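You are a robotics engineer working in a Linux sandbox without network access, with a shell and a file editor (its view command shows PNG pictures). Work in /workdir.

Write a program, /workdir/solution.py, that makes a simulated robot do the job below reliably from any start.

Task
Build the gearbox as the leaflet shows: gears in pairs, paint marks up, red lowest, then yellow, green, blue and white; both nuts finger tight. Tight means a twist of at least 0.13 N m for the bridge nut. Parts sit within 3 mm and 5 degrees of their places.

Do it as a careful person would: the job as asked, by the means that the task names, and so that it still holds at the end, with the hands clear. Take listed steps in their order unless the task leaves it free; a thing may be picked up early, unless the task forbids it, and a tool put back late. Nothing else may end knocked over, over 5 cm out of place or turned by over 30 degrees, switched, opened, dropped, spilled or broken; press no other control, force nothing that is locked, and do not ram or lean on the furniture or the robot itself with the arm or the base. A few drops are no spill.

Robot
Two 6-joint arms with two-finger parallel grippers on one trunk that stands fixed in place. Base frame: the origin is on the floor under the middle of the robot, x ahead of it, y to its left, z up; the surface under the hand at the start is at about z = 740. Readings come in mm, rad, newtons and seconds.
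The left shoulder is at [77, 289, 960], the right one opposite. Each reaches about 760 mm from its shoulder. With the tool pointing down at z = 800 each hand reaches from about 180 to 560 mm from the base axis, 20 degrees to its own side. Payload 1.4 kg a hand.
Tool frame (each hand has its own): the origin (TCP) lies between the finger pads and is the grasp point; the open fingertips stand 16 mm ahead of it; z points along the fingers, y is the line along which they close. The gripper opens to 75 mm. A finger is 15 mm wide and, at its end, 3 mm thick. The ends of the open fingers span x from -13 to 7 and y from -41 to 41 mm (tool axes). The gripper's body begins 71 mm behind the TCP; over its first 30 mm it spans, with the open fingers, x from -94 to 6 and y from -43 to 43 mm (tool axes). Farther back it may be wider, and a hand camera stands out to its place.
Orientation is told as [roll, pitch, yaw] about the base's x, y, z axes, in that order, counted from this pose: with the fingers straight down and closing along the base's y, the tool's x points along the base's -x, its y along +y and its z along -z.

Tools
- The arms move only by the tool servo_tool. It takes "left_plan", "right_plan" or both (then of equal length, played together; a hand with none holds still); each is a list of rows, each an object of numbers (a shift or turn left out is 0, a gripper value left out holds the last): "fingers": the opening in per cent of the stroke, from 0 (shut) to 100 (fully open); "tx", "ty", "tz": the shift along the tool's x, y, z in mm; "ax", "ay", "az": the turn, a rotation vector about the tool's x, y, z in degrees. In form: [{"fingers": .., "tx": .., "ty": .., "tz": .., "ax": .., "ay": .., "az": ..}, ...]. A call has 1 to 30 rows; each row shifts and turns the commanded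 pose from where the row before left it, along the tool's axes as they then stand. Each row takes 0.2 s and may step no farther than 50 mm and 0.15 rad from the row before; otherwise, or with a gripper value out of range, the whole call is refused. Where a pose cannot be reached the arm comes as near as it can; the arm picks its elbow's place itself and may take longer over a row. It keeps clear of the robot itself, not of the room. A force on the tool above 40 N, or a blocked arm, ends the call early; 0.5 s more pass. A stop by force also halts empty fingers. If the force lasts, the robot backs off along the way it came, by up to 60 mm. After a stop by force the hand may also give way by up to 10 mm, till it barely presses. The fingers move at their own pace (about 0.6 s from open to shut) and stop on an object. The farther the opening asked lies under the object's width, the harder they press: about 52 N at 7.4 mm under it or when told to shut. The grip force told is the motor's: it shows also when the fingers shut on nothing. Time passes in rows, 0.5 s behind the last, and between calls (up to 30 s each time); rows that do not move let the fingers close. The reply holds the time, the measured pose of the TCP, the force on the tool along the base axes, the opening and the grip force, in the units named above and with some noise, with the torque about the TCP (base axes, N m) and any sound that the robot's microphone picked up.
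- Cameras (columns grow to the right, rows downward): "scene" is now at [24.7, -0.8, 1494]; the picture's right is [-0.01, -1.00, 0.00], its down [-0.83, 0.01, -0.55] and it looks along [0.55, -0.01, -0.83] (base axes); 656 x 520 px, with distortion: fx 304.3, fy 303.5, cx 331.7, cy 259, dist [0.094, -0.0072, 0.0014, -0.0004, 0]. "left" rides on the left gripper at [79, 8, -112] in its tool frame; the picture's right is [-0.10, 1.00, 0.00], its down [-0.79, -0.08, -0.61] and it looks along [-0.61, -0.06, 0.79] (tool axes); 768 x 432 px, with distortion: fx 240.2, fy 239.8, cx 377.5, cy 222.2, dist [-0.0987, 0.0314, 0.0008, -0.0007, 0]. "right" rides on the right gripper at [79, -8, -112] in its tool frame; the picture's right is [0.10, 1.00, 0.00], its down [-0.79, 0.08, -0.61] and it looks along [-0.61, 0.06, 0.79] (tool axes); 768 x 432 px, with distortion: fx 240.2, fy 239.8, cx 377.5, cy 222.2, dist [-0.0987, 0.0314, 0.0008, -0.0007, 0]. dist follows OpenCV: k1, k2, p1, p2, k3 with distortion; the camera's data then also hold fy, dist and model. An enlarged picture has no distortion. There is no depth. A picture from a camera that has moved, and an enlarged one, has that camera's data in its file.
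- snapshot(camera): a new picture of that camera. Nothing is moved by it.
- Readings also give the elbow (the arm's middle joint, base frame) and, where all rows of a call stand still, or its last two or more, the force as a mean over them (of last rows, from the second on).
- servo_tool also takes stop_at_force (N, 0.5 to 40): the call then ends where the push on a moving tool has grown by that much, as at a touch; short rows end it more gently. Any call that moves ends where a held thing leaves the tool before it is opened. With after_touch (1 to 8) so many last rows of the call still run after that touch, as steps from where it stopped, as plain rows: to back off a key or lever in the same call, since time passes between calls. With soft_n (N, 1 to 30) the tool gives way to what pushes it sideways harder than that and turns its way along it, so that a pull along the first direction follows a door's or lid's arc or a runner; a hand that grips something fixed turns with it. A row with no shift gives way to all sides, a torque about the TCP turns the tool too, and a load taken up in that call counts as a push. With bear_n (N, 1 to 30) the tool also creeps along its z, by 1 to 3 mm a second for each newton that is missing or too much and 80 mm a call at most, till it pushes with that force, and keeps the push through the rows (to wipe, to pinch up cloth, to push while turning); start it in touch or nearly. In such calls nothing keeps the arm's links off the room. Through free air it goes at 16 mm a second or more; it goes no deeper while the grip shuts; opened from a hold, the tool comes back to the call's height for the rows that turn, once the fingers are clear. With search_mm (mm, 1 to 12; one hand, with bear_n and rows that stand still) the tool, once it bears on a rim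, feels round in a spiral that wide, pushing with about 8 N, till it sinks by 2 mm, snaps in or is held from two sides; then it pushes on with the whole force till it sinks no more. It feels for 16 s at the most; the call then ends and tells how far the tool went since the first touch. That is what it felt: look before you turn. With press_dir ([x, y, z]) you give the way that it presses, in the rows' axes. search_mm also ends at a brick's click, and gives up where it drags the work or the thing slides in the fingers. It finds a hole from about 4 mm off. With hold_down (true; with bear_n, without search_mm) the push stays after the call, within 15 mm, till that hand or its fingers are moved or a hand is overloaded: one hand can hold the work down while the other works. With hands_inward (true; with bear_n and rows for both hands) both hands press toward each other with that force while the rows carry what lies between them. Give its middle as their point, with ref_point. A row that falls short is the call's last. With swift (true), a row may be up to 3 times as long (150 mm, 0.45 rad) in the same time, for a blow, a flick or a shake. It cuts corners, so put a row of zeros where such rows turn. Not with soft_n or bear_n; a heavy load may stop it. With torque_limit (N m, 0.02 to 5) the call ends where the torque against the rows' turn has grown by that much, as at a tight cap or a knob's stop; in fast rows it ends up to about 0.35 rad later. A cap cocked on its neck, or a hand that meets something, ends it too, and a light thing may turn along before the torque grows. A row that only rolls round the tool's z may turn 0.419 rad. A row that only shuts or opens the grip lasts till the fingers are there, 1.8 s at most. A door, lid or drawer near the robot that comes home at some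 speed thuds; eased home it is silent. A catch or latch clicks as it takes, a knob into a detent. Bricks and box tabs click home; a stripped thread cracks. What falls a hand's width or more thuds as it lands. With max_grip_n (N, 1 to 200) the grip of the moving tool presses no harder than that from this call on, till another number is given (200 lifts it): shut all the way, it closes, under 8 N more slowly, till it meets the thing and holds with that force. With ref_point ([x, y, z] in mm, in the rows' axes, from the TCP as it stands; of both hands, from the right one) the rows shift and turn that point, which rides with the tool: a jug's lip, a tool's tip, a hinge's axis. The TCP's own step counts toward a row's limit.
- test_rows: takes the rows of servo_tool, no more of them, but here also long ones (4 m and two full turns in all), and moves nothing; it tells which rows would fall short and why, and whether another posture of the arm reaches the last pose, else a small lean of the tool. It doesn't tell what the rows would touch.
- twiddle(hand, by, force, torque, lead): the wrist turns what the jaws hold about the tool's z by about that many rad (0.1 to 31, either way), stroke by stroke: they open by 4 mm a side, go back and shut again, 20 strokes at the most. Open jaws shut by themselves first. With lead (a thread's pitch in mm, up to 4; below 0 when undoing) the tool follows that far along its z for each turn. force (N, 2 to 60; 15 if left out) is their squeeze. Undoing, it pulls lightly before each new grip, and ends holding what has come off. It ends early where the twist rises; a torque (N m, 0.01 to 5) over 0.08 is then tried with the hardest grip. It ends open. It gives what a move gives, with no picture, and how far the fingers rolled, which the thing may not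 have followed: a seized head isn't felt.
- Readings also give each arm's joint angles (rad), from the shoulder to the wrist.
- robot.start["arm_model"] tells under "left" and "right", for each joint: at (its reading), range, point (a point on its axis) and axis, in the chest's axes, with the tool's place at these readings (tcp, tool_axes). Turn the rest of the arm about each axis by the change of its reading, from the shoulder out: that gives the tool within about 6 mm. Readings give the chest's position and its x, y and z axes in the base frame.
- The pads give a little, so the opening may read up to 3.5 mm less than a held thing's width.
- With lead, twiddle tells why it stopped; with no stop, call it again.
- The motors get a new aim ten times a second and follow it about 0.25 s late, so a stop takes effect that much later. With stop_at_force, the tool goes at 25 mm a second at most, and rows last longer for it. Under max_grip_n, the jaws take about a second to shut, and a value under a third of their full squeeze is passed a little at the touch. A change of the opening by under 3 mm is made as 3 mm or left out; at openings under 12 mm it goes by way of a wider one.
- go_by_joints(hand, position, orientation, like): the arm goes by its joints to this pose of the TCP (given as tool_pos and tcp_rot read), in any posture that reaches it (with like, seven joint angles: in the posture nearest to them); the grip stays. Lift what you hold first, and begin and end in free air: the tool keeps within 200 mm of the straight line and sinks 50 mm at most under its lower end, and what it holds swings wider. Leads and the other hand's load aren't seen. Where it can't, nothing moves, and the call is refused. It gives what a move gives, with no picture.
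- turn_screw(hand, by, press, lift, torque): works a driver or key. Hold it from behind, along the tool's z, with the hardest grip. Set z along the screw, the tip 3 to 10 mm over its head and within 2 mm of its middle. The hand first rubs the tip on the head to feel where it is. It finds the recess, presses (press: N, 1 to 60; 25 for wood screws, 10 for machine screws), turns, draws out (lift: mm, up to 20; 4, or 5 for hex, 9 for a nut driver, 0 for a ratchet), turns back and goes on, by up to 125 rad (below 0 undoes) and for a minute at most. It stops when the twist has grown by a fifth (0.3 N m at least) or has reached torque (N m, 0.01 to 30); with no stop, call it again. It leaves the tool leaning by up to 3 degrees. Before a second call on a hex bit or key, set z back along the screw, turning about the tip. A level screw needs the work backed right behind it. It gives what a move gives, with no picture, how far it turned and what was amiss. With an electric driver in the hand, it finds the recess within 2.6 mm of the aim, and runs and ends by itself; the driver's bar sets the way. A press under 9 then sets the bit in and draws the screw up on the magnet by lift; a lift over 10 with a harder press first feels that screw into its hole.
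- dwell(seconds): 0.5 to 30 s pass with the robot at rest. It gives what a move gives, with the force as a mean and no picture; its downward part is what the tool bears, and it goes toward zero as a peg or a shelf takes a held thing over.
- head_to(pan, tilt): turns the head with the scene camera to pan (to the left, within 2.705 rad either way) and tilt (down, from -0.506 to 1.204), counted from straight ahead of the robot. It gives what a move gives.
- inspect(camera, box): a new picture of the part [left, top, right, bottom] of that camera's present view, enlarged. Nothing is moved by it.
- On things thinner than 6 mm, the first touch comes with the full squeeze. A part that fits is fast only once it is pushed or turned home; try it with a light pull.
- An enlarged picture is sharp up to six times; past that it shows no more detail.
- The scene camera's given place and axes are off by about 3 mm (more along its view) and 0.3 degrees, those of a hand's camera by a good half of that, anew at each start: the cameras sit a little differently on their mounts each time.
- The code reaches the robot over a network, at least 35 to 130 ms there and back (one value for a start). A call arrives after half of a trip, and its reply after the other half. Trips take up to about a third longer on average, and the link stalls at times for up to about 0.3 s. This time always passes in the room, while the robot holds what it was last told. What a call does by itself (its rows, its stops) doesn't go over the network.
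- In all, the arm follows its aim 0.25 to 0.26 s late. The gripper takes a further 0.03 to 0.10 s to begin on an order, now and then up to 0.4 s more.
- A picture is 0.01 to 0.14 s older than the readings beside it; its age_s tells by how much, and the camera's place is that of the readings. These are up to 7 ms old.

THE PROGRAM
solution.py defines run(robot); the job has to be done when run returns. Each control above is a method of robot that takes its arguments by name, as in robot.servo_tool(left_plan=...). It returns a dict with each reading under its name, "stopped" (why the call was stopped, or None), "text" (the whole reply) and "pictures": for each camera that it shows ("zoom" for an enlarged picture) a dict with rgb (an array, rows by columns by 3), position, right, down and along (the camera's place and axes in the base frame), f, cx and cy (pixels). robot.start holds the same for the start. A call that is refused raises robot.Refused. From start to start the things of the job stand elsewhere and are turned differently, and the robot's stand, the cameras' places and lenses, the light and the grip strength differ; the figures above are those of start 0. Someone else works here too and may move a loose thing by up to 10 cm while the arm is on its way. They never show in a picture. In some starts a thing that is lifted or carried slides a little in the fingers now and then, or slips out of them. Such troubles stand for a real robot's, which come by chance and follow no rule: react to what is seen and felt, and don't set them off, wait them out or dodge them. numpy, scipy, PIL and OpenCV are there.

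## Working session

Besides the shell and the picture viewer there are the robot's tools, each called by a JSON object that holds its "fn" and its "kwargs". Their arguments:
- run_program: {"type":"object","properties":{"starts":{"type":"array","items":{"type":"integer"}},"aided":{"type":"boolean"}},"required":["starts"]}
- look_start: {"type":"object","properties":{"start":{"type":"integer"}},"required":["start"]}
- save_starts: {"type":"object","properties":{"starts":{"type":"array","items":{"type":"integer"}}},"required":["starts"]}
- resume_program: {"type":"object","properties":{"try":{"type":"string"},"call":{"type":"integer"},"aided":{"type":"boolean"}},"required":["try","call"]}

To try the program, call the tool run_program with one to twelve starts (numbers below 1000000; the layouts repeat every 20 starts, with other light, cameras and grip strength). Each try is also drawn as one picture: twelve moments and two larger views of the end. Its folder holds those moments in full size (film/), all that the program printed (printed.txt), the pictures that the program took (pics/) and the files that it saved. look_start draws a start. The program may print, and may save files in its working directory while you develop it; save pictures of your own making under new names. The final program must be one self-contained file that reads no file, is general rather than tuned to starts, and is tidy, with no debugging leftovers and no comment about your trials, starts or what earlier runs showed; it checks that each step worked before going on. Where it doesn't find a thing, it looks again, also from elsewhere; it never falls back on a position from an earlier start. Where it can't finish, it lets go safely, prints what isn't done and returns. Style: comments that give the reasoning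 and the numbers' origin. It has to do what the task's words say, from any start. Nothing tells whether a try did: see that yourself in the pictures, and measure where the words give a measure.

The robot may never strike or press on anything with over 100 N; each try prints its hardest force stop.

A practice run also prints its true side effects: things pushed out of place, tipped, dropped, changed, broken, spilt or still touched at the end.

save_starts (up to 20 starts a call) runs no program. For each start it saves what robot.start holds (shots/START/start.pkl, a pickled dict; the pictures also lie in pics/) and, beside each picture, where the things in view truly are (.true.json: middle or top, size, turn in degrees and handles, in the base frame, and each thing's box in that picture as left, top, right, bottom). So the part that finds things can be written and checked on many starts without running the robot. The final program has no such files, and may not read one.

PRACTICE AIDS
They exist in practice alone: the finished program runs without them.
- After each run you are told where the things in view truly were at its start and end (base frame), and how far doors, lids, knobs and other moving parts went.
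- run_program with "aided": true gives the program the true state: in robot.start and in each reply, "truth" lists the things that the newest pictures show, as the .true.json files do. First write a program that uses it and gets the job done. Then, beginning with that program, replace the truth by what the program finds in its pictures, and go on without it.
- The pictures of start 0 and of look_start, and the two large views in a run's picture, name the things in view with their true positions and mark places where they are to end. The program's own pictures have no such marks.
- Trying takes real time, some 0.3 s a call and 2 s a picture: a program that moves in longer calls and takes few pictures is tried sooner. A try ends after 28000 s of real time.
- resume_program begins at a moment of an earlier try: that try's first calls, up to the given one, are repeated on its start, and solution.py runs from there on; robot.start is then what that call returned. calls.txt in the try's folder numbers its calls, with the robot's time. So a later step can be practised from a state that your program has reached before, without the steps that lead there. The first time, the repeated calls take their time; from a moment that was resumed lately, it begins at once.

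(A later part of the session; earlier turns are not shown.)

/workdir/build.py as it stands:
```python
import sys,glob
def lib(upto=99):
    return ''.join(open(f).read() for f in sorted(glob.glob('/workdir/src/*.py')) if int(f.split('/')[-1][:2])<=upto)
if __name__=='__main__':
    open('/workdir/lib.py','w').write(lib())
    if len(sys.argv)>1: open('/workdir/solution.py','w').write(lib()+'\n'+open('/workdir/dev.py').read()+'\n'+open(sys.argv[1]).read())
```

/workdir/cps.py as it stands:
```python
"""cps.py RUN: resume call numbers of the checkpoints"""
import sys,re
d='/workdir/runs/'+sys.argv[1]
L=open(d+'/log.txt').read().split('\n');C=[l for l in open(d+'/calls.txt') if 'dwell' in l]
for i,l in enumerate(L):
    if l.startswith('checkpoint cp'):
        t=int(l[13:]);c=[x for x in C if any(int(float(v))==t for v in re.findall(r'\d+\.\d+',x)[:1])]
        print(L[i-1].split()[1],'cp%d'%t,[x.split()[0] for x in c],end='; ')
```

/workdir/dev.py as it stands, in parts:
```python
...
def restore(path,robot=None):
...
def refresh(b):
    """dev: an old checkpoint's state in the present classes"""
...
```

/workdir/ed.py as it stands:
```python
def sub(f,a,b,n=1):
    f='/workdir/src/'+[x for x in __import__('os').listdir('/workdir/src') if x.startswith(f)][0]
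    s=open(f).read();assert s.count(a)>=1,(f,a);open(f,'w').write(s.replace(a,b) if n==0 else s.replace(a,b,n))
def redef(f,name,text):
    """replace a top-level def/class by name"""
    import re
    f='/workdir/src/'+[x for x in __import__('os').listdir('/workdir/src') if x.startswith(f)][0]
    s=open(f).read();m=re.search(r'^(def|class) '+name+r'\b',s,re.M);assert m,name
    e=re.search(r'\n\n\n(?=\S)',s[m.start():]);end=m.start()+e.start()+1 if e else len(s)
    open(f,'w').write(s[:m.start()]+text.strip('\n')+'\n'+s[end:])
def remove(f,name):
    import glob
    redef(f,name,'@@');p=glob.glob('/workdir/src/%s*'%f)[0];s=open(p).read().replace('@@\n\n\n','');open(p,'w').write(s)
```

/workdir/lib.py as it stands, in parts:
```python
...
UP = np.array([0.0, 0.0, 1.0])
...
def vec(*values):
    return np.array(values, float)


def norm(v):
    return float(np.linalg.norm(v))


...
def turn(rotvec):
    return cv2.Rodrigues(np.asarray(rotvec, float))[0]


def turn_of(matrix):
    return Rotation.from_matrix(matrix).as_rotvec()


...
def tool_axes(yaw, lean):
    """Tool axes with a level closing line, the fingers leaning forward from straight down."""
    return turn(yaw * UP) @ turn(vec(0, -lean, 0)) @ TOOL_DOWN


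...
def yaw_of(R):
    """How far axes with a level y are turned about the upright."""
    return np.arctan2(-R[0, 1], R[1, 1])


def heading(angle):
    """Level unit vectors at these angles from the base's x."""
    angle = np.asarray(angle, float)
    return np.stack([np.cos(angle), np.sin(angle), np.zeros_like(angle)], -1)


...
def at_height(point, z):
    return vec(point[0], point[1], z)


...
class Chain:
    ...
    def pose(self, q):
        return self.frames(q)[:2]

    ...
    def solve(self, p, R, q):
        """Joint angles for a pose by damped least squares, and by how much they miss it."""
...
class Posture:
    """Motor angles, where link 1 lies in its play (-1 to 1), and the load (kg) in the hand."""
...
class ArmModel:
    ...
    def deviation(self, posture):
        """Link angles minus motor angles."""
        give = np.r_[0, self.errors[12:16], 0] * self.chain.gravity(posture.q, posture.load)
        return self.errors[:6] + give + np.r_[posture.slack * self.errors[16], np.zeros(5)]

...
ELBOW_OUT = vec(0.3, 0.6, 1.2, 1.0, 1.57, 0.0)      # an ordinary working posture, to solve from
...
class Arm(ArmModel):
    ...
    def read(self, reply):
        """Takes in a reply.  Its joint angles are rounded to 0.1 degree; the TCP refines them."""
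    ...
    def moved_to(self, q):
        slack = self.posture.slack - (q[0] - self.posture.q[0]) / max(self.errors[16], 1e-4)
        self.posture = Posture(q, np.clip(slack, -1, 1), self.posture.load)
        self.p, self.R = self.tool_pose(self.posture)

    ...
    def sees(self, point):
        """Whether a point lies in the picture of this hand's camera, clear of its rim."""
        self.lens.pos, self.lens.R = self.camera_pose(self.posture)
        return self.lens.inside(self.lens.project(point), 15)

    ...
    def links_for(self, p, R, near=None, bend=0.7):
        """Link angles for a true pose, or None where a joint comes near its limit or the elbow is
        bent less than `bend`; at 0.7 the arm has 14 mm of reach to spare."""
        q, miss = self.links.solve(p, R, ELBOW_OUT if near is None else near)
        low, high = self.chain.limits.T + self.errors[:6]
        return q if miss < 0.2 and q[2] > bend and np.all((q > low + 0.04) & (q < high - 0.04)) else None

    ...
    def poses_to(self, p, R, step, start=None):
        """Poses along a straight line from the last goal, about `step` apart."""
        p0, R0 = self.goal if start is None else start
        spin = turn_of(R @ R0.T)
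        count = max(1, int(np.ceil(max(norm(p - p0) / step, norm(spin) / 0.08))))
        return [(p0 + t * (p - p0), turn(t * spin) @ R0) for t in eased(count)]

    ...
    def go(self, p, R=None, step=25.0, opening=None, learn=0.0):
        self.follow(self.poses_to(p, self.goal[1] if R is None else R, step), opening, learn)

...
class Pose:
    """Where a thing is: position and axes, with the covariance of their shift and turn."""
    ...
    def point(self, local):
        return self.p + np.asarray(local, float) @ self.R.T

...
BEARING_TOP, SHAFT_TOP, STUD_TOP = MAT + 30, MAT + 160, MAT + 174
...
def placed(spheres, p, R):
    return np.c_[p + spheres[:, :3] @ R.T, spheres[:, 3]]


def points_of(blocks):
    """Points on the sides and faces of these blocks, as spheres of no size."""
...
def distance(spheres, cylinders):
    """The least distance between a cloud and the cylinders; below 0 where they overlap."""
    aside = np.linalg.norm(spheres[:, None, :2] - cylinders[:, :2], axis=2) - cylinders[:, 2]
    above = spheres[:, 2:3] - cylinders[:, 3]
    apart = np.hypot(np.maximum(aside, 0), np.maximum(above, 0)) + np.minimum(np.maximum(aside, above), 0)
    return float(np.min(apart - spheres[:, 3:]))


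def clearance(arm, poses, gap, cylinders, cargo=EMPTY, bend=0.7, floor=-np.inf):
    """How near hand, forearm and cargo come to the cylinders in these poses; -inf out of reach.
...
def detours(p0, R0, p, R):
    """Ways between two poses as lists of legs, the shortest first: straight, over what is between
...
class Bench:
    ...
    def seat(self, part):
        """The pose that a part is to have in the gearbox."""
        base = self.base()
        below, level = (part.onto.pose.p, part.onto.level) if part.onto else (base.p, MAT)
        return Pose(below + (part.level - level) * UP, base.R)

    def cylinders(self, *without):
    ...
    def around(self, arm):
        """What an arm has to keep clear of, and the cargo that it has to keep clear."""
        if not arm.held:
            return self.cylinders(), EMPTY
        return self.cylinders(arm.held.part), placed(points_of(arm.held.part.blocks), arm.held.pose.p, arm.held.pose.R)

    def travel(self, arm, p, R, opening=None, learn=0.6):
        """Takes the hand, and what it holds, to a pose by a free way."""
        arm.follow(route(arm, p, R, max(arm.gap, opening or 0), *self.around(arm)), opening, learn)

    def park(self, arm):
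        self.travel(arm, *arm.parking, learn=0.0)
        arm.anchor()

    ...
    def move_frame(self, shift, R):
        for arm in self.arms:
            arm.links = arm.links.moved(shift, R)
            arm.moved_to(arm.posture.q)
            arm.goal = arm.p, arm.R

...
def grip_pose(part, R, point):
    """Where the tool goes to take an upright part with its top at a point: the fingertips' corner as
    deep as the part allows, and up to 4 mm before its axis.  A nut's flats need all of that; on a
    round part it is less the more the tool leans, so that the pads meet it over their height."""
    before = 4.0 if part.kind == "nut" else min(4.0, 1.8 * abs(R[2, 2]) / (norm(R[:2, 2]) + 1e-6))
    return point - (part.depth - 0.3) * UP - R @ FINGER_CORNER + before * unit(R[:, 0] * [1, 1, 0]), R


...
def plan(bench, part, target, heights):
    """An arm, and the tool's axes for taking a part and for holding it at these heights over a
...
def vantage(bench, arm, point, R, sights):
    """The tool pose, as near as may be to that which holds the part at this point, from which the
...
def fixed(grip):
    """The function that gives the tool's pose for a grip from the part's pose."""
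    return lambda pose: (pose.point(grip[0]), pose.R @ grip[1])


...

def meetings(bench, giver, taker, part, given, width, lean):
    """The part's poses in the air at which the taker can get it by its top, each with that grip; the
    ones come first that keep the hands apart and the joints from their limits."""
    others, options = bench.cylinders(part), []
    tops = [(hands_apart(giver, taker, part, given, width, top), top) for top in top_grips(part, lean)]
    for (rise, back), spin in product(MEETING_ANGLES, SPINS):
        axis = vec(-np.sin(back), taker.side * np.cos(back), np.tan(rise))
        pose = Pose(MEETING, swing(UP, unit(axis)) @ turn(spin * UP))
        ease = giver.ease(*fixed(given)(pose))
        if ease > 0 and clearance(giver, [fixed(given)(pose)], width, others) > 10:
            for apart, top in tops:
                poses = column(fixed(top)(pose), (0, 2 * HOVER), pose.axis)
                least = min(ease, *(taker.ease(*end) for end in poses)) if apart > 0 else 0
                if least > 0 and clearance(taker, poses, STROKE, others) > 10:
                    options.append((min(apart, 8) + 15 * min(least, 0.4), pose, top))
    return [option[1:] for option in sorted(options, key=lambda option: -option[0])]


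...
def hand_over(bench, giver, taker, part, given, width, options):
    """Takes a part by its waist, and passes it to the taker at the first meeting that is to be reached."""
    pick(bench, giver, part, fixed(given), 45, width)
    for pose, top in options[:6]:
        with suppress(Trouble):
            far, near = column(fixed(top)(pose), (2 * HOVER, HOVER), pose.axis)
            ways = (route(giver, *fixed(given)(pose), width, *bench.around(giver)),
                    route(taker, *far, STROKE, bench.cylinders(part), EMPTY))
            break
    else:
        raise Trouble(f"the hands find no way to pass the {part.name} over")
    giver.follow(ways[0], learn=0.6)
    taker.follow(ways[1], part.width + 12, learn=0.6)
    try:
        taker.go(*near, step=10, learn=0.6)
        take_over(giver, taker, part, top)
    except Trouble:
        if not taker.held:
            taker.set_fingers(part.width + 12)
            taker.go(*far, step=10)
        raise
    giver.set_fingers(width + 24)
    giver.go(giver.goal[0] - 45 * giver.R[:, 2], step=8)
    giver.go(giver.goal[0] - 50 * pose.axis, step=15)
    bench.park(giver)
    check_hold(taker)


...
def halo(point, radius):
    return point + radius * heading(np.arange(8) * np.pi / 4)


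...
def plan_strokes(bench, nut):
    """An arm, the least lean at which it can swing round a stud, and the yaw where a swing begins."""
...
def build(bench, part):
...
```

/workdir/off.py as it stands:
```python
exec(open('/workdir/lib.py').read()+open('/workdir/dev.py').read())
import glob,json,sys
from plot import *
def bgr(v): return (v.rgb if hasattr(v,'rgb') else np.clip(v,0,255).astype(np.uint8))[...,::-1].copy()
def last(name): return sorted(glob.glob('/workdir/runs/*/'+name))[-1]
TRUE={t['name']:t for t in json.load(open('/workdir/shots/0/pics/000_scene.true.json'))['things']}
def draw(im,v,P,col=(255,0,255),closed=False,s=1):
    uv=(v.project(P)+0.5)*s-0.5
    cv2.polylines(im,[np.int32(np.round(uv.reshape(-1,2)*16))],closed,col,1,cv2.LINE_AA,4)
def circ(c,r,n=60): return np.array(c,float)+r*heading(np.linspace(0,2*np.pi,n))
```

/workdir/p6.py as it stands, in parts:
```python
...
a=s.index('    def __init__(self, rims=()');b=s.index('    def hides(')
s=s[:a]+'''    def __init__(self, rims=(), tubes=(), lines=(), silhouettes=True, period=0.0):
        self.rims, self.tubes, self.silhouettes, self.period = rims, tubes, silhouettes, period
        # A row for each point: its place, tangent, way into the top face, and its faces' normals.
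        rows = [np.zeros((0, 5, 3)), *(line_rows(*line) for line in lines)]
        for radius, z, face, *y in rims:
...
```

```bash
cd /workdir && cat > /tmp/p.py <<'EOF'
import sys;sys.path.insert(0,'/workdir')
from ed import *
sub('67','''def meetings(''','''def retreat(pose, axis):
    """A giver's way from its grip: back from the part, and then away from the other hand."""
    p, R = pose
    return [(p - 45 * R[:, 2], R), (p - 45 * R[:, 2] - 50 * axis, R)]


def meetings(''')
sub('67','''        ease = giver.ease(*fixed(given)(pose))
        if ease > 0 and clearance(giver, [fixed(given)(pose)], width, others) > 10:
''','''        giving = fixed(given)(pose)
        ease = giver.ease(*giving)
        if ease > 0 and clearance(giver, [giving, *retreat(giving, pose.axis)], width, others) > 10:
''')
sub('67','''    giver.go(giver.goal[0] - 45 * giver.R[:, 2], step=8)
    giver.go(giver.goal[0] - 50 * pose.axis, step=15)
''','''    for back in retreat(giver.goal, pose.axis):
        giver.go(*back, step=8)
''')
EOF
python3 /tmp/p.py; python3 build.py e0.py; (timeout 570 python3 t52.py 2 8 1 2 4 5 > /tmp/a.txt &  timeout 570 python3 t52.py 2 8 7 9 12 14 17 18 > /tmp/b.txt; wait); cat /tmp/a.txt /tmp/b.txt | grep -v " ok "
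```

```text
thick shaft [ 544.84 -244.07  762.43] [ 0.2  -0.98  0.  ] gap 2 no route 30s
== thick shaft 7
thin collar [517.06 209.33 768.47] [0.77 0.64 0.  ] gap 3 no hand has room and reach for the thin colla 2s
== thin collar 7
== red bright gear 8
== red dark gear 8
== yellow dark gear 8
== green dark gear 8
== white bright gear 8
== thin sleeve 8
nut by the thin shaft [408.37  76.15 763.86] [-0.96  0.17 -0.21] gap 34 no hand has room and reach for the nut by the 0s
== nut by the thin shaft 7
== nut by the thick shaft 8
```

{"fn": "run_program", "kwargs": {"starts": [60,72,73,75,76,77,79]}}

```text
start 60: the program ran to its end; ended at 1930 s after 1023 calls; force stops 0; side effects: none; picture: runs/054_start60/film.png
truly, at the start (base frame, mm): thin gear shaft middle [590.0, 225.0, 829.0], turned -90.0 degrees; small thrust collar middle [360.0, 65.0, 756.0], turned -90.0 degrees; red marked bright gear middle [495.0, 240.0, 761.0], turned -90.0 degrees; yellow marked bright gear middle [375.0, 150.0, 761.0], turned -90.0 degrees; green marked bright gear middle [585.0, 150.0, 761.0], turned -90.0 degrees; blue marked bright gear middle [485.0, 160.0, 761.0], turned -90.0 degrees; white marked bright gear middle [390.0, 250.0, 761.0], turned -90.0 degrees; small shaft sleeve middle [355.0, 0.0, 758.0], turned -90.0 degrees; thick gear shaft middle [590.0, -295.0, 829.0], turned -90.0 degrees; large thrust collar middle [360.0, -125.0, 756.0], turned -90.0 degrees; red marked dark gear middle [375.0, -225.0, 761.0], turned -90.0 degrees; yellow marked dark gear middle [510.0, -355.0, 761.0], turned -90.0 degrees; green marked dark gear middle [490.0, -235.0, 761.0], turned -90.0 degrees; blue marked dark gear middle [395.0, -345.0, 761.0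], turned -90.0 degrees; white marked dark gear middle [587.0, -210.0, 761.0], turned -90.0 degrees; large shaft sleeve middle [355.0, -60.0, 758.0], turned -90.0 degrees
truly, at the end (base frame, mm): thin gear shaft middle [475.0, 7.0, 834.0], turned -117.0 degrees; small thrust collar middle [475.0, 7.0, 786.0], turned -60.0 degrees; red marked bright gear middle [476.0, 7.0, 799.0], turned -89.0 degrees; yellow marked bright gear middle [476.0, 7.0, 818.0], turned -71.0 degrees; green marked bright gear middle [476.0, 7.0, 837.0], turned -81.0 degrees; blue marked bright gear middle [476.0, 8.0, 856.0], turned -78.0 degrees; white marked bright gear middle [476.0, 7.0, 875.0], turned -102.0 degrees; small shaft sleeve middle [476.0, 8.0, 891.0], turned -94.0 degrees; thick gear shaft middle [475.0, -55.0, 834.0], turned -60.0 degrees; large thrust collar middle [475.0, -55.0, 786.0], turned -61.0 degrees; red marked dark gear middle [476.0, -55.0, 799.0], turned -44.0 degrees; yellow marked dark gear middle [475.0, -55.0, 818.0], turned -81.0 degrees; green marked dark gear middle [476.0, -55.0, 837.0], turned -40.0 degrees; blue marked dark gear middle [476.0, -55.0, 856.0], turned -23.0 degrees; white marked dark gear middle [475.0, -55.0, 875.0], turned -41.0 degrees; large shaft sleeve middle [475.0, -55.0, 891.0], turned -127.0 degrees
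The gearbox is built, and both nuts are tight.

start 72: the program ran to its end; ended at 1936 s after 1028 calls; force stops 0; side effects: none; picture: runs/054_start72/film.png
truly, at the start (base frame, mm): thin gear shaft middle [590.0, 225.0, 829.0], turned -90.0 degrees; small thrust collar middle [360.0, 65.0, 756.0], turned -90.0 degrees; red marked bright gear middle [495.0, 240.0, 761.0], turned -90.0 degrees; yellow marked bright gear middle [375.0, 150.0, 761.0], turned -90.0 degrees; green marked bright gear middle [585.0, 150.0, 761.0], turned -90.0 degrees; blue marked bright gear middle [485.0, 160.0, 761.0], turned -90.0 degrees; white marked bright gear middle [390.0, 250.0, 761.0], turned -90.0 degrees; small shaft sleeve middle [355.0, 0.0, 758.0], turned -90.0 degrees; thick gear shaft middle [590.0, -295.0, 829.0], turned -90.0 degrees; large thrust collar middle [360.0, -125.0, 756.0], turned -90.0 degrees; red marked dark gear middle [375.0, -225.0, 761.0], turned -90.0 degrees; yellow marked dark gear middle [510.0, -355.0, 761.0], turned -90.0 degrees; green marked dark gear middle [490.0, -235.0, 761.0], turned -90.0 degrees; blue marked dark gear middle [395.0, -345.0, 761.0], turned -90.0 degrees; white marked dark gear middle [587.0, -210.0, 761.0], turned -90.0 degrees; large shaft sleeve middle [355.0, -60.0, 758.0], turned -90.0 degrees
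truly, at the end (base frame, mm): thin gear shaft middle [476.0, 8.0, 834.0], turned -117.0 degrees; small thrust collar middle [476.0, 8.0, 786.0], turned -59.0 degrees; red marked bright gear middle [476.0, 8.0, 799.0], turned -87.0 degrees; yellow marked bright gear middle [476.0, 8.0, 818.0], turned -71.0 degrees; green marked bright gear middle [476.0, 8.0, 837.0], turned -81.0 degrees; blue marked bright gear middle [476.0, 7.0, 856.0], turned -78.0 degrees; white marked bright gear middle [475.0, 7.0, 875.0], turned -88.0 degrees; small shaft sleeve middle [476.0, 8.0, 891.0], turned -95.0 degrees; thick gear shaft middle [475.0, -54.0, 834.0], turned -59.0 degrees; large thrust collar middle [475.0, -54.0, 786.0], turned -33.0 degrees; red marked dark gear middle [476.0, -54.0, 799.0], turned -45.0 degrees; yellow marked dark gear middle [475.0, -54.0, 818.0], turned -66.0 degrees; green marked dark gear middle [475.0, -54.0, 837.0], turned -82.0 degrees; blue marked dark gear middle [476.0, -54.0, 856.0], turned -22.0 degrees; white marked dark gear middle [475.0, -54.0, 875.0], turned -40.0 degrees; large shaft sleeve middle [475.0, -54.0, 891.0], turned -142.0 degrees
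The gearbox is built, and both nuts are tight.

start 73: the program ran to its end; ended at 1193 s after 732 calls; force stops 0; side effects: none; picture: runs/054_start73/film.png
truly, at the start (base frame, mm): thin gear shaft middle [590.0, 225.0, 829.0], turned -90.0 degrees; small thrust collar middle [360.0, 65.0, 756.0], turned -90.0 degrees; red marked bright gear middle [495.0, 240.0, 761.0], turned -90.0 degrees; yellow marked bright gear middle [375.0, 150.0, 761.0], turned -90.0 degrees; green marked bright gear middle [585.0, 150.0, 761.0], turned -90.0 degrees; blue marked bright gear middle [485.0, 160.0, 761.0], turned -90.0 degrees; white marked bright gear middle [390.0, 250.0, 761.0], turned -90.0 degrees; small shaft sleeve middle [355.0, 0.0, 758.0], turned -90.0 degrees; thick gear shaft middle [590.0, -295.0, 829.0], turned -90.0 degrees; large thrust collar middle [360.0, -125.0, 756.0], turned -90.0 degrees; red marked dark gear middle [375.0, -225.0, 761.0], turned -90.0 degrees; yellow marked dark gear middle [510.0, -355.0, 761.0], turned -90.0 degrees; green marked dark gear middle [490.0, -235.0, 761.0], turned -90.0 degrees; blue marked dark gear middle [395.0, -345.0, 761.0], turned -90.0 degrees; white marked dark gear middle [587.0, -210.0, 761.0], turned -90.0 degrees; large shaft sleeve middle [355.0, -60.0, 758.0], turned -90.0 degrees
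truly, at the end (base frame, mm): thin gear shaft middle [475.0, 8.0, 834.0], turned -118.0 degrees; small thrust collar middle [475.0, 8.0, 786.0], turned -102.0 degrees; red marked bright gear middle [475.0, 8.0, 799.0], turned -90.0 degrees; yellow marked bright gear middle [475.0, 7.0, 818.0], turned -71.0 degrees; green marked bright gear middle [475.0, 8.0, 837.0], turned -67.0 degrees; blue marked bright gear middle [475.0, 7.0, 856.0], turned -79.0 degrees; white marked bright gear middle [475.0, 7.0, 875.0], turned -74.0 degrees; small shaft sleeve middle [355.0, 0.0, 758.0], turned -90.0 degrees; thick gear shaft middle [475.0, -54.0, 834.0], turned -61.0 degrees; large thrust collar middle [475.0, -54.0, 786.0], turned -61.0 degrees; red marked dark gear middle [475.0, -55.0, 799.0], turned -87.0 degrees; yellow marked dark gear middle [475.0, -54.0, 818.0], turned -67.0 degrees; green marked dark gear middle [475.0, -54.0, 837.0], turned -40.0 degrees; blue marked dark gear middle [475.0, -54.0, 856.0], turned -23.0 degrees; white marked dark gear middle [588.0, -209.0, 761.0], turned -90.0 degrees; large shaft sleeve middle [355.0, -60.0, 758.0], turned -90.0 degrees
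green bright gear: the left arm was stopped: stopped in row 4 (left hand): the held thing left the tool; the c
white dark gear: the right hand finds no free way
white dark gear: the right hand finds no free way
white dark gear: the right hand finds no free way
white dark gear: the right hand finds no free way
white dark gear: the right arm was stopped: stopped in row 6 (right hand): the held thing left the tool; the c
white dark gear: the right hand finds no free way
Not done: white dark gear, thin sleeve, thick sleeve, bridge, nut by the thin shaft, nut by the thick shaft

start 75: the program ran to its end; ended at 1950 s after 1063 calls; force stops 0; side effects: none; picture: runs/054_start75/film.png
truly, at the start (base frame, mm): thin gear shaft middle [590.0, 225.0, 829.0], turned -90.0 degrees; small thrust collar middle [360.0, 65.0, 756.0], turned -90.0 degrees; red marked bright gear middle [495.0, 240.0, 761.0], turned -90.0 degrees; yellow marked bright gear middle [375.0, 150.0, 761.0], turned -90.0 degrees; green marked bright gear middle [585.0, 150.0, 761.0], turned -90.0 degrees; blue marked bright gear middle [485.0, 160.0, 761.0], turned -90.0 degrees; white marked bright gear middle [390.0, 250.0, 761.0], turned -90.0 degrees; small shaft sleeve middle [355.0, 0.0, 758.0], turned -90.0 degrees; thick gear shaft middle [590.0, -295.0, 829.0], turned -90.0 degrees; large thrust collar middle [360.0, -125.0, 756.0], turned -90.0 degrees; red marked dark gear middle [375.0, -225.0, 761.0], turned -90.0 degrees; yellow marked dark gear middle [510.0, -355.0, 761.0], turned -90.0 degrees; green marked dark gear middle [490.0, -235.0, 761.0], turned -90.0 degrees; blue marked dark gear middle [395.0, -345.0, 761.0], turned -90.0 degrees; white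 marked dark gear middle [587.0, -210.0, 761.0], turned -90.0 degrees; large shaft sleeve middle [355.0, -60.0, 758.0], turned -90.0 degrees
truly, at the end (base frame, mm): thin gear shaft middle [475.0, 8.0, 834.0], turned -118.0 degrees; small thrust collar middle [475.0, 8.0, 786.0], turned -115.0 degrees; red marked bright gear middle [475.0, 8.0, 799.0], turned -88.0 degrees; yellow marked bright gear middle [475.0, 8.0, 818.0], turned -71.0 degrees; green marked bright gear middle [476.0, 8.0, 837.0], turned -66.0 degrees; blue marked bright gear middle [476.0, 8.0, 856.0], turned -136.0 degrees; white marked bright gear middle [475.0, 7.0, 875.0], turned -130.0 degrees; small shaft sleeve middle [476.0, 8.0, 891.0], turned -123.0 degrees; thick gear shaft middle [475.0, -54.0, 834.0], turned -59.0 degrees; large thrust collar middle [475.0, -54.0, 786.0], turned -104.0 degrees; red marked dark gear middle [475.0, -54.0, 799.0], turned -102.0 degrees; yellow marked dark gear middle [475.0, -54.0, 818.0], turned -80.0 degrees; green marked dark gear middle [475.0, -54.0, 837.0], turned -96.0 degrees; blue marked dark gear middle [475.0, -54.0, 856.0], turned -22.0 degrees; white marked dark gear middle [475.0, -54.0, 875.0], turned -40.0 degrees; large shaft sleeve middle [475.0, -54.0, 891.0], turned -99.0 degrees
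thin sleeve: the left arm was stopped: stopped in row 6 (left hand): the held thing left the tool; the command
The gearbox is built, and both nuts are tight.

start 76: the program ran to its end; ended at 1811 s after 1006 calls; force stops 0; side effects: none; picture: runs/054_start76/film.png
truly, at the start (base frame, mm): thin gear shaft middle [590.0, 225.0, 829.0], turned -90.0 degrees; small thrust collar middle [360.0, 65.0, 756.0], turned -90.0 degrees; red marked bright gear middle [495.0, 240.0, 761.0], turned -90.0 degrees; yellow marked bright gear middle [375.0, 150.0, 761.0], turned -90.0 degrees; green marked bright gear middle [585.0, 150.0, 761.0], turned -90.0 degrees; blue marked bright gear middle [485.0, 160.0, 761.0], turned -90.0 degrees; white marked bright gear middle [390.0, 250.0, 761.0], turned -90.0 degrees; small shaft sleeve middle [355.0, 0.0, 758.0], turned -90.0 degrees; thick gear shaft middle [590.0, -295.0, 829.0], turned -90.0 degrees; large thrust collar middle [360.0, -125.0, 756.0], turned -90.0 degrees; red marked dark gear middle [375.0, -225.0, 761.0], turned -90.0 degrees; yellow marked dark gear middle [510.0, -355.0, 761.0], turned -90.0 degrees; green marked dark gear middle [490.0, -235.0, 761.0], turned -90.0 degrees; blue marked dark gear middle [395.0, -345.0, 761.0], turned -90.0 degrees; white marked dark gear middle [587.0, -210.0, 761.0], turned -90.0 degrees; large shaft sleeve middle [355.0, -60.0, 758.0], turned -90.0 degrees
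truly, at the end (base frame, mm): thin gear shaft middle [475.0, 8.0, 834.0], turned -118.0 degrees; small thrust collar middle [475.0, 8.0, 786.0], turned -115.0 degrees; red marked bright gear middle [475.0, 8.0, 799.0], turned -147.0 degrees; yellow marked bright gear middle [475.0, 8.0, 818.0], turned -129.0 degrees; green marked bright gear middle [475.0, 8.0, 837.0], turned -139.0 degrees; blue marked bright gear middle [475.0, 7.0, 856.0], turned -79.0 degrees; white marked bright gear middle [475.0, 7.0, 875.0], turned -89.0 degrees; small shaft sleeve middle [475.0, 8.0, 891.0], turned -100.0 degrees; thick gear shaft middle [475.0, -54.0, 834.0], turned -59.0 degrees; large thrust collar middle [475.0, -54.0, 786.0], turned -33.0 degrees; red marked dark gear middle [475.0, -54.0, 799.0], turned -102.0 degrees; yellow marked dark gear middle [475.0, -54.0, 818.0], turned -80.0 degrees; green marked dark gear middle [475.0, -54.0, 837.0], turned -96.0 degrees; blue marked dark gear middle [475.0, -54.0, 856.0], turned -22.0 degrees; white marked dark gear middle [475.0, -54.0, 875.0], turned -40.0 degrees; large shaft sleeve middle [475.0, -54.0, 891.0], turned -113.0 degrees
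The gearbox is built, and both nuts are tight.

start 77: the program ran to its end; ended at 2047 s after 1100 calls; force stops 0; side effects: none; picture: runs/054_start77/film.png
truly, at the start (base frame, mm): thin gear shaft middle [590.0, 225.0, 829.0], turned -90.0 degrees; small thrust collar middle [360.0, 65.0, 756.0], turned -90.0 degrees; red marked bright gear middle [495.0, 240.0, 761.0], turned -90.0 degrees; yellow marked bright gear middle [375.0, 150.0, 761.0], turned -90.0 degrees; green marked bright gear middle [585.0, 150.0, 761.0], turned -90.0 degrees; blue marked bright gear middle [485.0, 160.0, 761.0], turned -90.0 degrees; white marked bright gear middle [390.0, 250.0, 761.0], turned -90.0 degrees; small shaft sleeve middle [355.0, 0.0, 758.0], turned -90.0 degrees; thick gear shaft middle [590.0, -295.0, 829.0], turned -90.0 degrees; large thrust collar middle [360.0, -125.0, 756.0], turned -90.0 degrees; red marked dark gear middle [375.0, -225.0, 761.0], turned -90.0 degrees; yellow marked dark gear middle [510.0, -355.0, 761.0], turned -90.0 degrees; green marked dark gear middle [490.0, -235.0, 761.0], turned -90.0 degrees; blue marked dark gear middle [395.0, -345.0, 761.0], turned -90.0 degrees; white marked dark gear middle [587.0, -210.0, 761.0], turned -90.0 degrees; large shaft sleeve middle [355.0, -60.0, 758.0], turned -90.0 degrees
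truly, at the end (base frame, mm): thin gear shaft middle [476.0, 7.0, 834.0], turned -118.0 degrees; small thrust collar middle [476.0, 7.0, 786.0], turned -116.0 degrees; red marked bright gear middle [475.0, 7.0, 799.0], turned -103.0 degrees; yellow marked bright gear middle [476.0, 7.0, 818.0], turned -129.0 degrees; green marked bright gear middle [476.0, 7.0, 837.0], turned -138.0 degrees; blue marked bright gear middle [476.0, 7.0, 856.0], turned -135.0 degrees; white marked bright gear middle [476.0, 7.0, 875.0], turned -131.0 degrees; small shaft sleeve middle [476.0, 7.0, 891.0], turned -81.0 degrees; thick gear shaft middle [476.0, -55.0, 834.0], turned -60.0 degrees; large thrust collar middle [475.0, -55.0, 786.0], turned -61.0 degrees; red marked dark gear middle [476.0, -55.0, 799.0], turned -44.0 degrees; yellow marked dark gear middle [476.0, -55.0, 818.0], turned -23.0 degrees; green marked dark gear middle [476.0, -55.0, 837.0], turned -39.0 degrees; blue marked dark gear middle [476.0, -55.0, 856.0], turned -23.0 degrees; white marked dark gear middle [476.0, -55.0, 875.0], turned -40.0 degrees; large shaft sleeve middle [476.0, -55.0, 891.0], turned -42.0 degrees
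The gearbox is built, and both nuts are tight.

start 79: the program ran to its end; ended at 1936 s after 1058 calls; force stops 0; side effects: none; picture: runs/054_start79/film.png
truly, at the start (base frame, mm): thin gear shaft middle [590.0, 225.0, 829.0], turned -90.0 degrees; small thrust collar middle [360.0, 65.0, 756.0], turned -90.0 degrees; red marked bright gear middle [495.0, 240.0, 761.0], turned -90.0 degrees; yellow marked bright gear middle [375.0, 150.0, 761.0], turned -90.0 degrees; green marked bright gear middle [585.0, 150.0, 761.0], turned -90.0 degrees; blue marked bright gear middle [485.0, 160.0, 761.0], turned -90.0 degrees; white marked bright gear middle [390.0, 250.0, 761.0], turned -90.0 degrees; small shaft sleeve middle [355.0, 0.0, 758.0], turned -90.0 degrees; thick gear shaft middle [590.0, -295.0, 829.0], turned -90.0 degrees; large thrust collar middle [360.0, -125.0, 756.0], turned -90.0 degrees; red marked dark gear middle [375.0, -225.0, 761.0], turned -90.0 degrees; yellow marked dark gear middle [510.0, -355.0, 761.0], turned -90.0 degrees; green marked dark gear middle [490.0, -235.0, 761.0], turned -90.0 degrees; blue marked dark gear middle [395.0, -345.0, 761.0], turned -90.0 degrees; white marked dark gear middle [587.0, -210.0, 761.0], turned -90.0 degrees; large shaft sleeve middle [355.0, -60.0, 758.0], turned -90.0 degrees
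truly, at the end (base frame, mm): thin gear shaft middle [475.0, 7.0, 834.0], turned -118.0 degrees; small thrust collar middle [475.0, 7.0, 786.0], turned -115.0 degrees; red marked bright gear middle [475.0, 7.0, 799.0], turned -147.0 degrees; yellow marked bright gear middle [475.0, 7.0, 818.0], turned -128.0 degrees; green marked bright gear middle [475.0, 7.0, 837.0], turned -85.0 degrees; blue marked bright gear middle [475.0, 7.0, 856.0], turned -136.0 degrees; white marked bright gear middle [475.0, 7.0, 875.0], turned -103.0 degrees; small shaft sleeve middle [475.0, 7.0, 891.0], turned -36.0 degrees; thick gear shaft middle [475.0, -55.0, 834.0], turned -60.0 degrees; large thrust collar middle [475.0, -55.0, 786.0], turned -61.0 degrees; red marked dark gear middle [475.0, -55.0, 799.0], turned -44.0 degrees; yellow marked dark gear middle [476.0, -55.0, 818.0], turned -24.0 degrees; green marked dark gear middle [475.0, -54.0, 837.0], turned -39.0 degrees; blue marked dark gear middle [476.0, -54.0, 856.0], turned -23.0 degrees; white marked dark gear middle [476.0, -54.0, 875.0], turned -40.0 degrees; large shaft sleeve middle [475.0, -54.0, 891.0], turned -113.0 degrees
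green bright gear: the green bright gear is not to be seen where it should be
The gearbox is built, and both nuts are tight.
```

```bash
cd /workdir && awk '/== 13/{p=1} p' runs/054_start73/log.txt | grep -v "^  obs" | cut -c1-200 | head -40; python3 cps.py 054_start73 | tr ';' '\n' | tail -8
```

```text
== 13 white dark gear 109
checkpoint cp857
there 0.52 0.49 0.72 0.79 0.81 0.57 0.59 
plan right 3.1 lean 0.35 yaws [0.16 0.77]
   like white dark gear 0.69
   at err [ 0.21 -0.41 -0.26] rot [-0.04  0.22  0.12] F [-0.4 -0.4  1.8] gap 51.0
held white dark gear [ 0.58 -0.29  0.22] [-0.2  -0.12  0.07] gap 33.9
vantage [10. 40.  0.]
TROUBLE the right hand finds no free way [(array([274.27, 454.88, 998.45]), 40.0), (array([ 588.7 , -203.96,  797.36]), 33.9)] [ 594.68 -203.08  770.71]
== 13 white dark gear 117
checkpoint cp881
still moving [1.12 0.8  1.18]
gone white dark gear
locate 2 white dark gear [ 574.  614. -223. -183.] (0.0, 0.0) 0.80 [ 592.97 -203.52  761.81] tilt 0
there 0.54 0.47 0.79 0.81 0.54 0.64 
plan right 3.1 lean 0.35 yaws [0.16 0.77]
   like white dark gear 0.68
   at err [-0.19  0.1  -0.03] rot [ 0.02 -0.06  0.03] F [-1.4  0.   0.9] gap 51.0
held white dark gear [ 0.38 -0.3   0.47] [-0.07 -0.14  0.03] gap 33.9
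vantage [10. 40.  0.]
TROUBLE the right hand finds no free way [(array([275.41, 455.69, 999.6 ]), 40.0), (array([ 589.58, -203.81,  800.54]), 33.9)] [ 595.23 -203.11  770.65]
== 13 white dark gear 131
checkpoint cp941
still moving [0.67 0.69 0.53]
gone white dark gear
locate 3 white dark gear [ 570.  631. -231. -178.] (0.0, 0.0) 0.79 [ 594.42 -202.97  761.61] tilt 0
there 0.53 0.49 0.79 0.80 0.54 0.61 
plan right 3.1 lean 0.35 yaws [0.16 0.77]
   like white dark gear 0.69
   at err [-1.2   0.83 -0.9 ] rot [-0.2   0.15  0.03] F [-3.1 -0.3  1.1] gap 51.0
held white dark gear [ 0.52 -0.3   0.3 ] [-0.37 -0.17  0.13] gap 33.9
vantage [10. 40.  0.]
TROUBLE the right hand finds no free way [(array([ 276.06,  456.37, 1000.16]), 40.0), (array([ 590.44, -202.92,  796.62]), 33.9)] [ 596.97 -202.21  770.75]
== 13 white dark gear 147
checkpoint cp1003
gone white dark gear
locate 4 white dark gear [ 547.  636. -237. -171.] (0.0, 0.0) 0.81 [ 597.32 -202.47  761.9 ] tilt 0
there 0.52 0.47 0.79 0.80 0.54 0.62 
plan right 3.1 lean 0.35 yaws [0.16 0.77]
   like white dark gear 0.68
 12 cp808 ['527']
 13 cp857 ['560']
 13 cp881 ['574']
 13 cp941 ['605']
 13 cp1003 ['636']
 13 cp1067 ['667']
 13 cp1119 ['695']
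 
```

```bash
cd /workdir && cat > t56.py <<'EOF'
exec(open('off.py').read())
def note(*a): print('  ',*a)
b=restore('runs/054_start73/cp881.pkl');a=b.arms[1];part=a.held.part;sh=part.onto
cyl,cargo=b.around(a)
print('goal',a.goal[0],yaw_of(a.goal[1]),'q',a.posture.q)
_,Rp,R=plan(b,part,sh.pose.p,(41,0,max(part.level+1-SHAFT_TOP,-50)))
p,R=vantage(b,a,sh.pose.p+41*UP,R,halo(sh.pose.p,15));print(p,a.links_for(p,R))
print('ends',[clearance(a,[e],a.gap,cyl,cargo,.55) for e in (a.goal,(p,R))])
out=[]
for k,legs in enumerate(detours(*a.goal,p,R)):
    poses=[pose for x,y in legs for pose in a.poses_to(*y,12,x)]
    out.append((clearance(a,poses,a.gap,cyl,cargo,.55),clearance(a,poses,a.gap,cyl,cargo,.1),k,[l[1][0] for l in legs]))
for o in sorted(out,key=lambda o:-o[0])[:4]: print(o)
for o in sorted(out,key=lambda o:-o[1])[:4]: print(o)
for z in range(800,1000,20): print(z,a.links.solve(at_height(a.goal[0],z),a.goal[1],ELBOW_OUT))
EOF
python3 t56.py
```

```text
goal [ 591.81 -203.55  806.44] 0.16144759528591046 q [ 0.16  1.14  0.8   0.94  1.56 -0.07]
   plan right 3.1 lean 0.35 yaws [0.16 0.77]
   vantage [10. 40.  0.]
[460.3  -12.57 963.73] [ 0.62  0.83  0.74  1.25  1.51 -0.16]
ends [33.76482912694097, 22.01267301266963]
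(-2.160862184545137, -2.160862184545137, 68, [array([ 591.81, -203.55,  856.44]), array([ 466.06, -108.06,  963.73]), array([460.3 , -12.57, 963.73])])
(-2.6779639795425956, -2.6779639795425956, 69, [array([ 591.81, -203.55,  856.44]), array([ 466.06, -108.06,  963.73]), array([460.3 , -12.57, 963.73])])
(-3.39535114344835, -3.39535114344835, 49, [array([ 591.81, -203.55,  821.44]), array([ 466.06, -108.06,  963.73]), array([460.3 , -12.57, 963.73])])
(-3.409803385101217, -3.409803385101217, 59, [array([ 591.81, -203.55,  856.44]), array([ 466.06, -108.06,  963.73]), array([460.3 , -12.57, 963.73])])
(-inf, 14.784321267109249, 31, [array([ 526.06, -108.06,  963.73]), array([460.3 , -12.57, 963.73])])
(-inf, 14.784321267109249, 36, [array([ 591.81, -203.55,  821.44]), array([ 526.06, -108.06,  963.73]), array([460.3 , -12.57, 963.73])])
(-inf, 14.784321267109249, 44, [array([ 591.81, -203.55,  836.44]), array([ 526.06, -108.06,  963.73]), array([460.3 , -12.57, 963.73])])
(-inf, 14.784321267109249, 51, [array([ 591.81, -203.55,  856.44]), array([ 526.06, -108.06,  963.73]), array([460.3 , -12.57, 963.73])])
800 (array([0.19, 1.13, 0.83, 0.84, 1.57, 0.  ]), 0.004947912775388757)
820 (array([0.19, 1.12, 0.78, 0.91, 1.57, 0.  ]), 0.00012118134867663505)
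840 (array([0.19, 1.11, 0.71, 0.98, 1.57, 0.  ]), 0.00023620879237940272)
860 (array([0.19, 1.12, 0.62, 1.07, 1.57, 0.  ]), 0.0008524319751113289)
880 (array([0.19, 1.16, 0.46, 1.19, 1.57, 0.  ]), 0.001388636434335342)
900 (array([0.19, 1.27, 0.15, 1.38, 1.57, 0.  ]), 3.5996453050962587)
920 (array([0.19, 1.3 , 0.03, 1.47, 1.57, 0.  ]), 10.268901581276861)
940 (array([0.19, 1.26, 0.03, 1.5 , 1.57, 0.  ]), 17.287376063754554)
960 (array([0.19, 1.23, 0.03, 1.53, 1.57, 0.  ]), 24.89806314565908)
980 (array([0.19, 1.19, 0.03, 1.54, 1.57, 0.  ]), 29.360149391396295)
```

```bash
cd /workdir && cat > /tmp/p.py <<'EOF'
import sys;sys.path.insert(0,'/workdir')
from ed import *
redef('55','detours','''
def detours(p0, R0, p, R):
    """Ways between two poses as lists of legs, the shortest first: straight, over what is between
    them, or round it on the near or the far side, turning the hand evenly, early or late."""
    ways = []
    for option in product((0, 15, 30, 50, 80, 120, 170, 230), (0, -60, -130, 60, 120), (0, 1), (0, -0.35, 0.35), (0, -0.5, 0.5)):
        rise, aside, arch, along, early = option
        a, b = (at_height(end, max(end[2], min(p0[2], p[2]) + rise)) for end in (p0, p))
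        via = a + (0.5 + along) * (b - a) + vec(aside, 0, 0)
        via = at_height(via, max(a[2], b[2]) if arch else via[2]), turn((0.5 + early) * turn_of(R @ R0.T)) @ R0
        corners = [(p0, R0), (a, R0), via, (b, R), (p, R)] if any(option) else [(p0, R0), (p, R)]
        legs = [(a, b) for a, b in zip(corners, corners[1:]) if norm(a[0] - b[0]) + norm(a[1] - b[1]) > 1e-3]
        ways.append((sum(norm(a[0] - b[0]) for a, b in legs) + 20 * abs(early) + 60 * abs(along), legs))
    return [legs for _, legs in sorted(ways, key=lambda way: way[0])]
''')
EOF
python3 /tmp/p.py; python3 build.py e0.py; python3 t56.py | sed -n 5,9p
cat > dry.py <<'EOF'
"""planning-only rehearsal of the whole job: dry.py seed count [moved]"""
exec(open('off.py').read())
import os
VERB=os.environ.get('V')
def note(*a):
    if VERB: print('  ',*a)
def st(*a): pass
ROOM=[]
_route=route
def route(arm,p,R,gap,cyl,cargo):
    t=time.process_time();way=_route(arm,p,R,gap,cyl,cargo)
    ROOM.append((clearance(arm,way,gap,cyl,cargo,0.2),time.process_time()-t,CUR[0]));return way
CUR=['']
def follow(a,poses,opening=None,learn=0,**o):
    q=a.posture.q+a.deviation(a.posture)
    for p,R in poses:
        q,miss=a.links.solve(p,R,q)
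        if miss>1.5: print('   short by %.1f'%miss,CUR[0],p,q);break
    a.goal=poses[-1];a.moved_to(q-a.deviation(Posture(q,a.posture.slack,a.posture.load)));a.p,a.R=a.goal
    if opening: a.gap=opening
Arm.follow=follow
Arm.set_fingers=lambda a,o:setattr(a,'gap',min(o,75))
def anchor(a): follow(a,[a.parking])
Arm.anchor=anchor
def close_on(arm,part,width): arm.gap=width-1
def check_hold(arm): pass
def sight(arm,part,prior,shape=None,turns=None):
    if not arm.sees(prior.p): print('   unseen',part.name,CUR[0])
    part.pose=Pose(prior.p,prior.R);return part.pose
def tighten(b,nut):
    arm,lean,yaw=plan_strokes(b,nut)
    b.travel(arm,*grip_pose(nut,tool_axes(yaw-.5,lean),nut.pose.p+20*UP),opening=27);b.park(arm)
def height_over(arm,seat): return (arm.held.pose.moved(arm.p,arm.R).p-seat.p)[2]
Bench.survey=lambda b:None
CPS=[sorted(glob.glob(d+'/cp*.pkl'),key=lambda f:int(f.split('cp')[-1][:-4]))[1] for d in glob.glob('runs/040_*')+glob.glob('runs/054_*')]
for seed in range(int(sys.argv[1]),int(sys.argv[1])+int(sys.argv[2])):
    rng=np.random.default_rng(seed);f=CPS[seed%len(CPS)];b=refresh(restore(f));K=b.kit
    K.shafts[0].placed=False;K.shafts[0].pose=Pose(K.shafts[0].first_seen)
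    shift=rng.normal(0,5,3)*[1,1,.6];b.move_frame(shift,turn(rng.normal(0,.006,3)))
    moved=int(sys.argv[3]) if len(sys.argv)>3 else 0;ROOM.clear();t0=time.process_time();bad=[]
    for part in K.order:
        CUR[0]=part.name
        if moved and part.kind!='shaft' and rng.random()<.5:
            old=part.pose;others=b.cylinders(part)[1:]
            for _ in range(50):
                pose=old.at(part.middle);pose.p=pose.p+rng.uniform(30,100)*heading(rng.uniform(0,6.3));pose.R=turn(rng.uniform(-.3,.3)*UP)@pose.R;pose=pose.at(-part.middle)
                cloud=placed(points_of(part.blocks),pose.p,pose.R)
                if distance(cloud,others)>5 and 320<cloud[:,0].min() and cloud[:,0].max()<630 and -420<cloud[:,1].min() and cloud[:,1].max()<380: part.pose=pose;break
        at=part.pose.point(part.middle)
        try: build(b,part)
        except Trouble as t:
            bad.append((part.name,at,str(t)));part.placed=True;part.pose=b.seat(part)
            for a in b.arms: a.held=None;a.posture.load=0;anchor(a)
    r=sorted(ROOM)[:2];print(seed,f.split('/')[1],shift,'%.0fs'%(time.process_time()-t0),'least',[('%.0f'%x[0],x[2]) for x in r],'slowest %.0f'%max(x[1] for x in ROOM),bad,flush=True)
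EOF
timeout 400 python3 dry.py 0 2
```

```text
ends [33.76482912694097, 22.01267301266963]
(8.121814315845768, 8.121814315845768, 237, [array([ 512.08, -174.9 ,  963.73]), array([460.3 , -12.57, 963.73])])
(8.121814315845768, 8.121814315845768, 244, [array([ 591.81, -203.55,  821.44]), array([ 512.08, -174.9 ,  963.73]), array([460.3 , -12.57, 963.73])])
(8.121814315845768, 8.121814315845768, 251, [array([ 591.81, -203.55,  836.44]), array([ 512.08, -174.9 ,  963.73]), array([460.3 , -12.57, 963.73])])
(8.121814315845768, 8.121814315845768, 276, [array([ 591.81, -203.55,  856.44]), array([ 512.08, -174.9 ,  963.73]), array([460.3 , -12.57, 963.73])])
0 040_start48 [ 0.63 -0.66  1.92] 98s least [('10', 'thin shaft'), ('12', 'nut by the thick shaft')] slowest 11 []
1 040_start51 [1.73 4.11 0.99] 128s least [('9', 'green bright gear'), ('10', 'thin shaft')] slowest 22 []
```

```bash
cd /workdir && export OMP_NUM_THREADS=1 OPENBLAS_NUM_THREADS=1; (nohup python3 dry.py 2 12 > /tmp/d0.txt 2>&1 &) ; (nohup python3 dry.py 100 12 1 > /tmp/d1.txt 2>&1 &) ; for s in 60 72 73 75 76 77 79; do echo "--- $s"; grep -E "^(gone|locate|TROUBLE|found|top grip|waist|closed|height|   feel|nut on|base found.*|tour raised)" runs/054_start$s/log.txt | grep -vE "^gone (thin|thick|red|yellow|green|blue|white|bridge|nut)[a-z ]*$" | cut -c1-150 | head -16; done
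```

```text
--- 60
base found [477.99 -54.64 782.02] -0.1097258534572726
height [18.82 19.32]
height [-1.26 -1.32]
nut on [-0.25  0.38  6.4 ] [-0.18  0.08 28.45]
nut on [-0.41 -0.49  7.26] [   0.01    0.19 -102.81]
--- 72
base found [483.52 -50.42 782.  ] 0.05209039000785296
   feel err [3.5  4.06 9.  ] rot [ 1.03 -1.18  0.38] F [6.3 0.4 0.9] gap 43.2
height [27.44 27.16]
height [19.87 19.75]
height [1.13 1.46]
   feel err [-1.24 -0.36  3.19] rot [-0.08  0.04 -0.  ] F [ 3.3 -3.7  1.5] gap 15.8
nut on [-1.18 -0.29  7.08] [-0.16  0.16 28.65]
nut on [-0.44 -0.64  8.  ] [   0.4     0.28 -100.43]
--- 73
base found [481.44 -47.79 781.99] -0.1314524914403256
TROUBLE the left arm was stopped: stopped in row 4 (left hand): the held thing left the tool; the commanded pose is now the measured one [(array([565.
locate 1 green bright gear [541. 624. 108. 200.] (0.0, 0.0) 0.54 [586.23 149.36 764.07] tilt 0
TROUBLE the right hand finds no free way [(array([274.27, 454.88, 998.45]), 40.0), (array([ 588.7 , -203.96,  797.36]), 33.9)] [ 594.68 -203.08  770.7
locate 2 white dark gear [ 574.  614. -223. -183.] (0.0, 0.0) 0.80 [ 592.97 -203.52  761.81] tilt 0
TROUBLE the right hand finds no free way [(array([275.41, 455.69, 999.6 ]), 40.0), (array([ 589.58, -203.81,  800.54]), 33.9)] [ 595.23 -203.11  770.6
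locate 3 white dark gear [ 570.  631. -231. -178.] (0.0, 0.0) 0.79 [ 594.42 -202.97  761.61] tilt 0
TROUBLE the right hand finds no free way [(array([ 276.06,  456.37, 1000.16]), 40.0), (array([ 590.44, -202.92,  796.62]), 33.9)] [ 596.97 -202.21  77
locate 4 white dark gear [ 547.  636. -237. -171.] (0.0, 0.0) 0.81 [ 597.32 -202.47  761.9 ] tilt 0
TROUBLE the right hand finds no free way [(array([ 276.14,  456.61, 1000.17]), 40.0), (array([ 593.78, -202.12,  797.77]), 33.9)] [ 599.82 -201.44  77
locate 5 white dark gear [ 579.  619. -222. -182.] (0.0, 0.0) 0.79 [ 597.1  -201.77  762.09] tilt 0
TROUBLE the right arm was stopped: stopped in row 6 (right hand): the held thing left the tool; the commanded pose is now the measured one [(array([ 2
locate 6 white dark gear [ 544.  636. -237. -164.] (0.0, 0.0) 0.78 [ 593.21 -202.41  761.79] tilt 0
TROUBLE the right hand finds no free way [(array([276.06, 456.43, 999.96]), 40.0), (array([ 591.48, -202.44,  797.73]), 33.9)] [ 595.46 -201.98  770.6
--- 75
base found [476.64 -53.92 782.01] 0.3032500237843723
TROUBLE the left arm was stopped: stopped in row 6 (left hand): the held thing left the tool; the commanded pose is now the measured one [(array([393.
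locate 1 thin sleeve [322. 409. -38.  33.] (0.0, 0.0) 0.63 [381.44  -7.32 762.2 ] tilt 3
top grip right 7.1 84
   feel err [2.7  1.28 8.71] rot [ 0.43 -0.84 -0.09] F [5.  0.9 0.4] gap 43.7
height [27.52 27.03]
height [19.72 19.3 ]
height [-0.43 -0.56]
   feel err [-0.94 -0.24  3.22] rot [-0.16 -0.13 -0.23] F [ 4.1 -2.9  2.7] gap 15.9
nut on [-0.88 -0.27  7.24] [-0.13  0.2  31.25]
nut on [-0.3  -0.94  7.64] [   0.25    0.3  -102.87]
--- 76
base found [468.35 -50.22 781.98] -0.07044553672330141
height [19.67 19.29]
height [-0.94 -1.39]
nut on [-0.85  0.17  7.65] [-0.07  0.1  25.32]
nut on [-0.1  -0.44  7.75] [   0.21    0.24 -103.  ]
--- 77
base found [479.4  -55.68 782.01] -0.01716629103676674
   feel err [0.61 1.65 8.19] rot [ 0.6  -0.52  0.21] F [ 1.9 -0.7 -0.9] gap 43.7
height [26.51 27.21]
   feel err [2.37 2.74 8.59] rot [ 1.02 -1.42  0.25] F [4.8 1.7 0.8] gap 43.7
height [27.8  26.81]
height [18.78 18.91]
height [-0.46 -0.57]
   feel err [ 1.4  -1.04  9.52] rot [-0.27 -1.31  0.11] F [2.  0.  2.2] gap 16.0
nut on [ 1.73 -0.99 13.6 ] [-0.65 -1.23 28.39]
   feel err [ 1.94 -1.14  9.55] rot [-0.41 -1.36  0.05] F [-0.6  1.6  0.4] gap 16.0
nut on [ 2.21 -1.15 13.67] [-0.78 -1.24 28.34]
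nut on [-1.27 -0.15  6.66] [-0.38  0.45 28.35]
nut on [-0.15 -0.57  6.84] [   0.01    0.41 -102.7 ]
--- 79
base found [477.09 -55.29 781.99] -0.37539023680353956
TROUBLE the green bright gear is not to be seen where it should be [(array([584.8 , 151.76, 824.92]), 45.9), (array([ 273.34, -448.27, 1000.57]), 45.2
locate 1 green bright gear [532. 625. 104. 224.] (0.0, 0.0) 0.57 [583.58 178.88 762.35] tilt 1
height [18.83 19.58]
height [-1.49 -0.26]
nut on [-1.15  0.4   7.38] [-0.1   0.4  25.45]
   feel err [ 0.88  0.89 10.05] rot [ 0.39 -1.06 -0.08] F [5.2 1.7 5.9] gap 15.9
nut on [ 1.08  0.87 14.15] [   1.2    -0.48 -100.36]
nut on [-0.02 -1.55  7.53] [  -0.07    0.16 -100.26]
```

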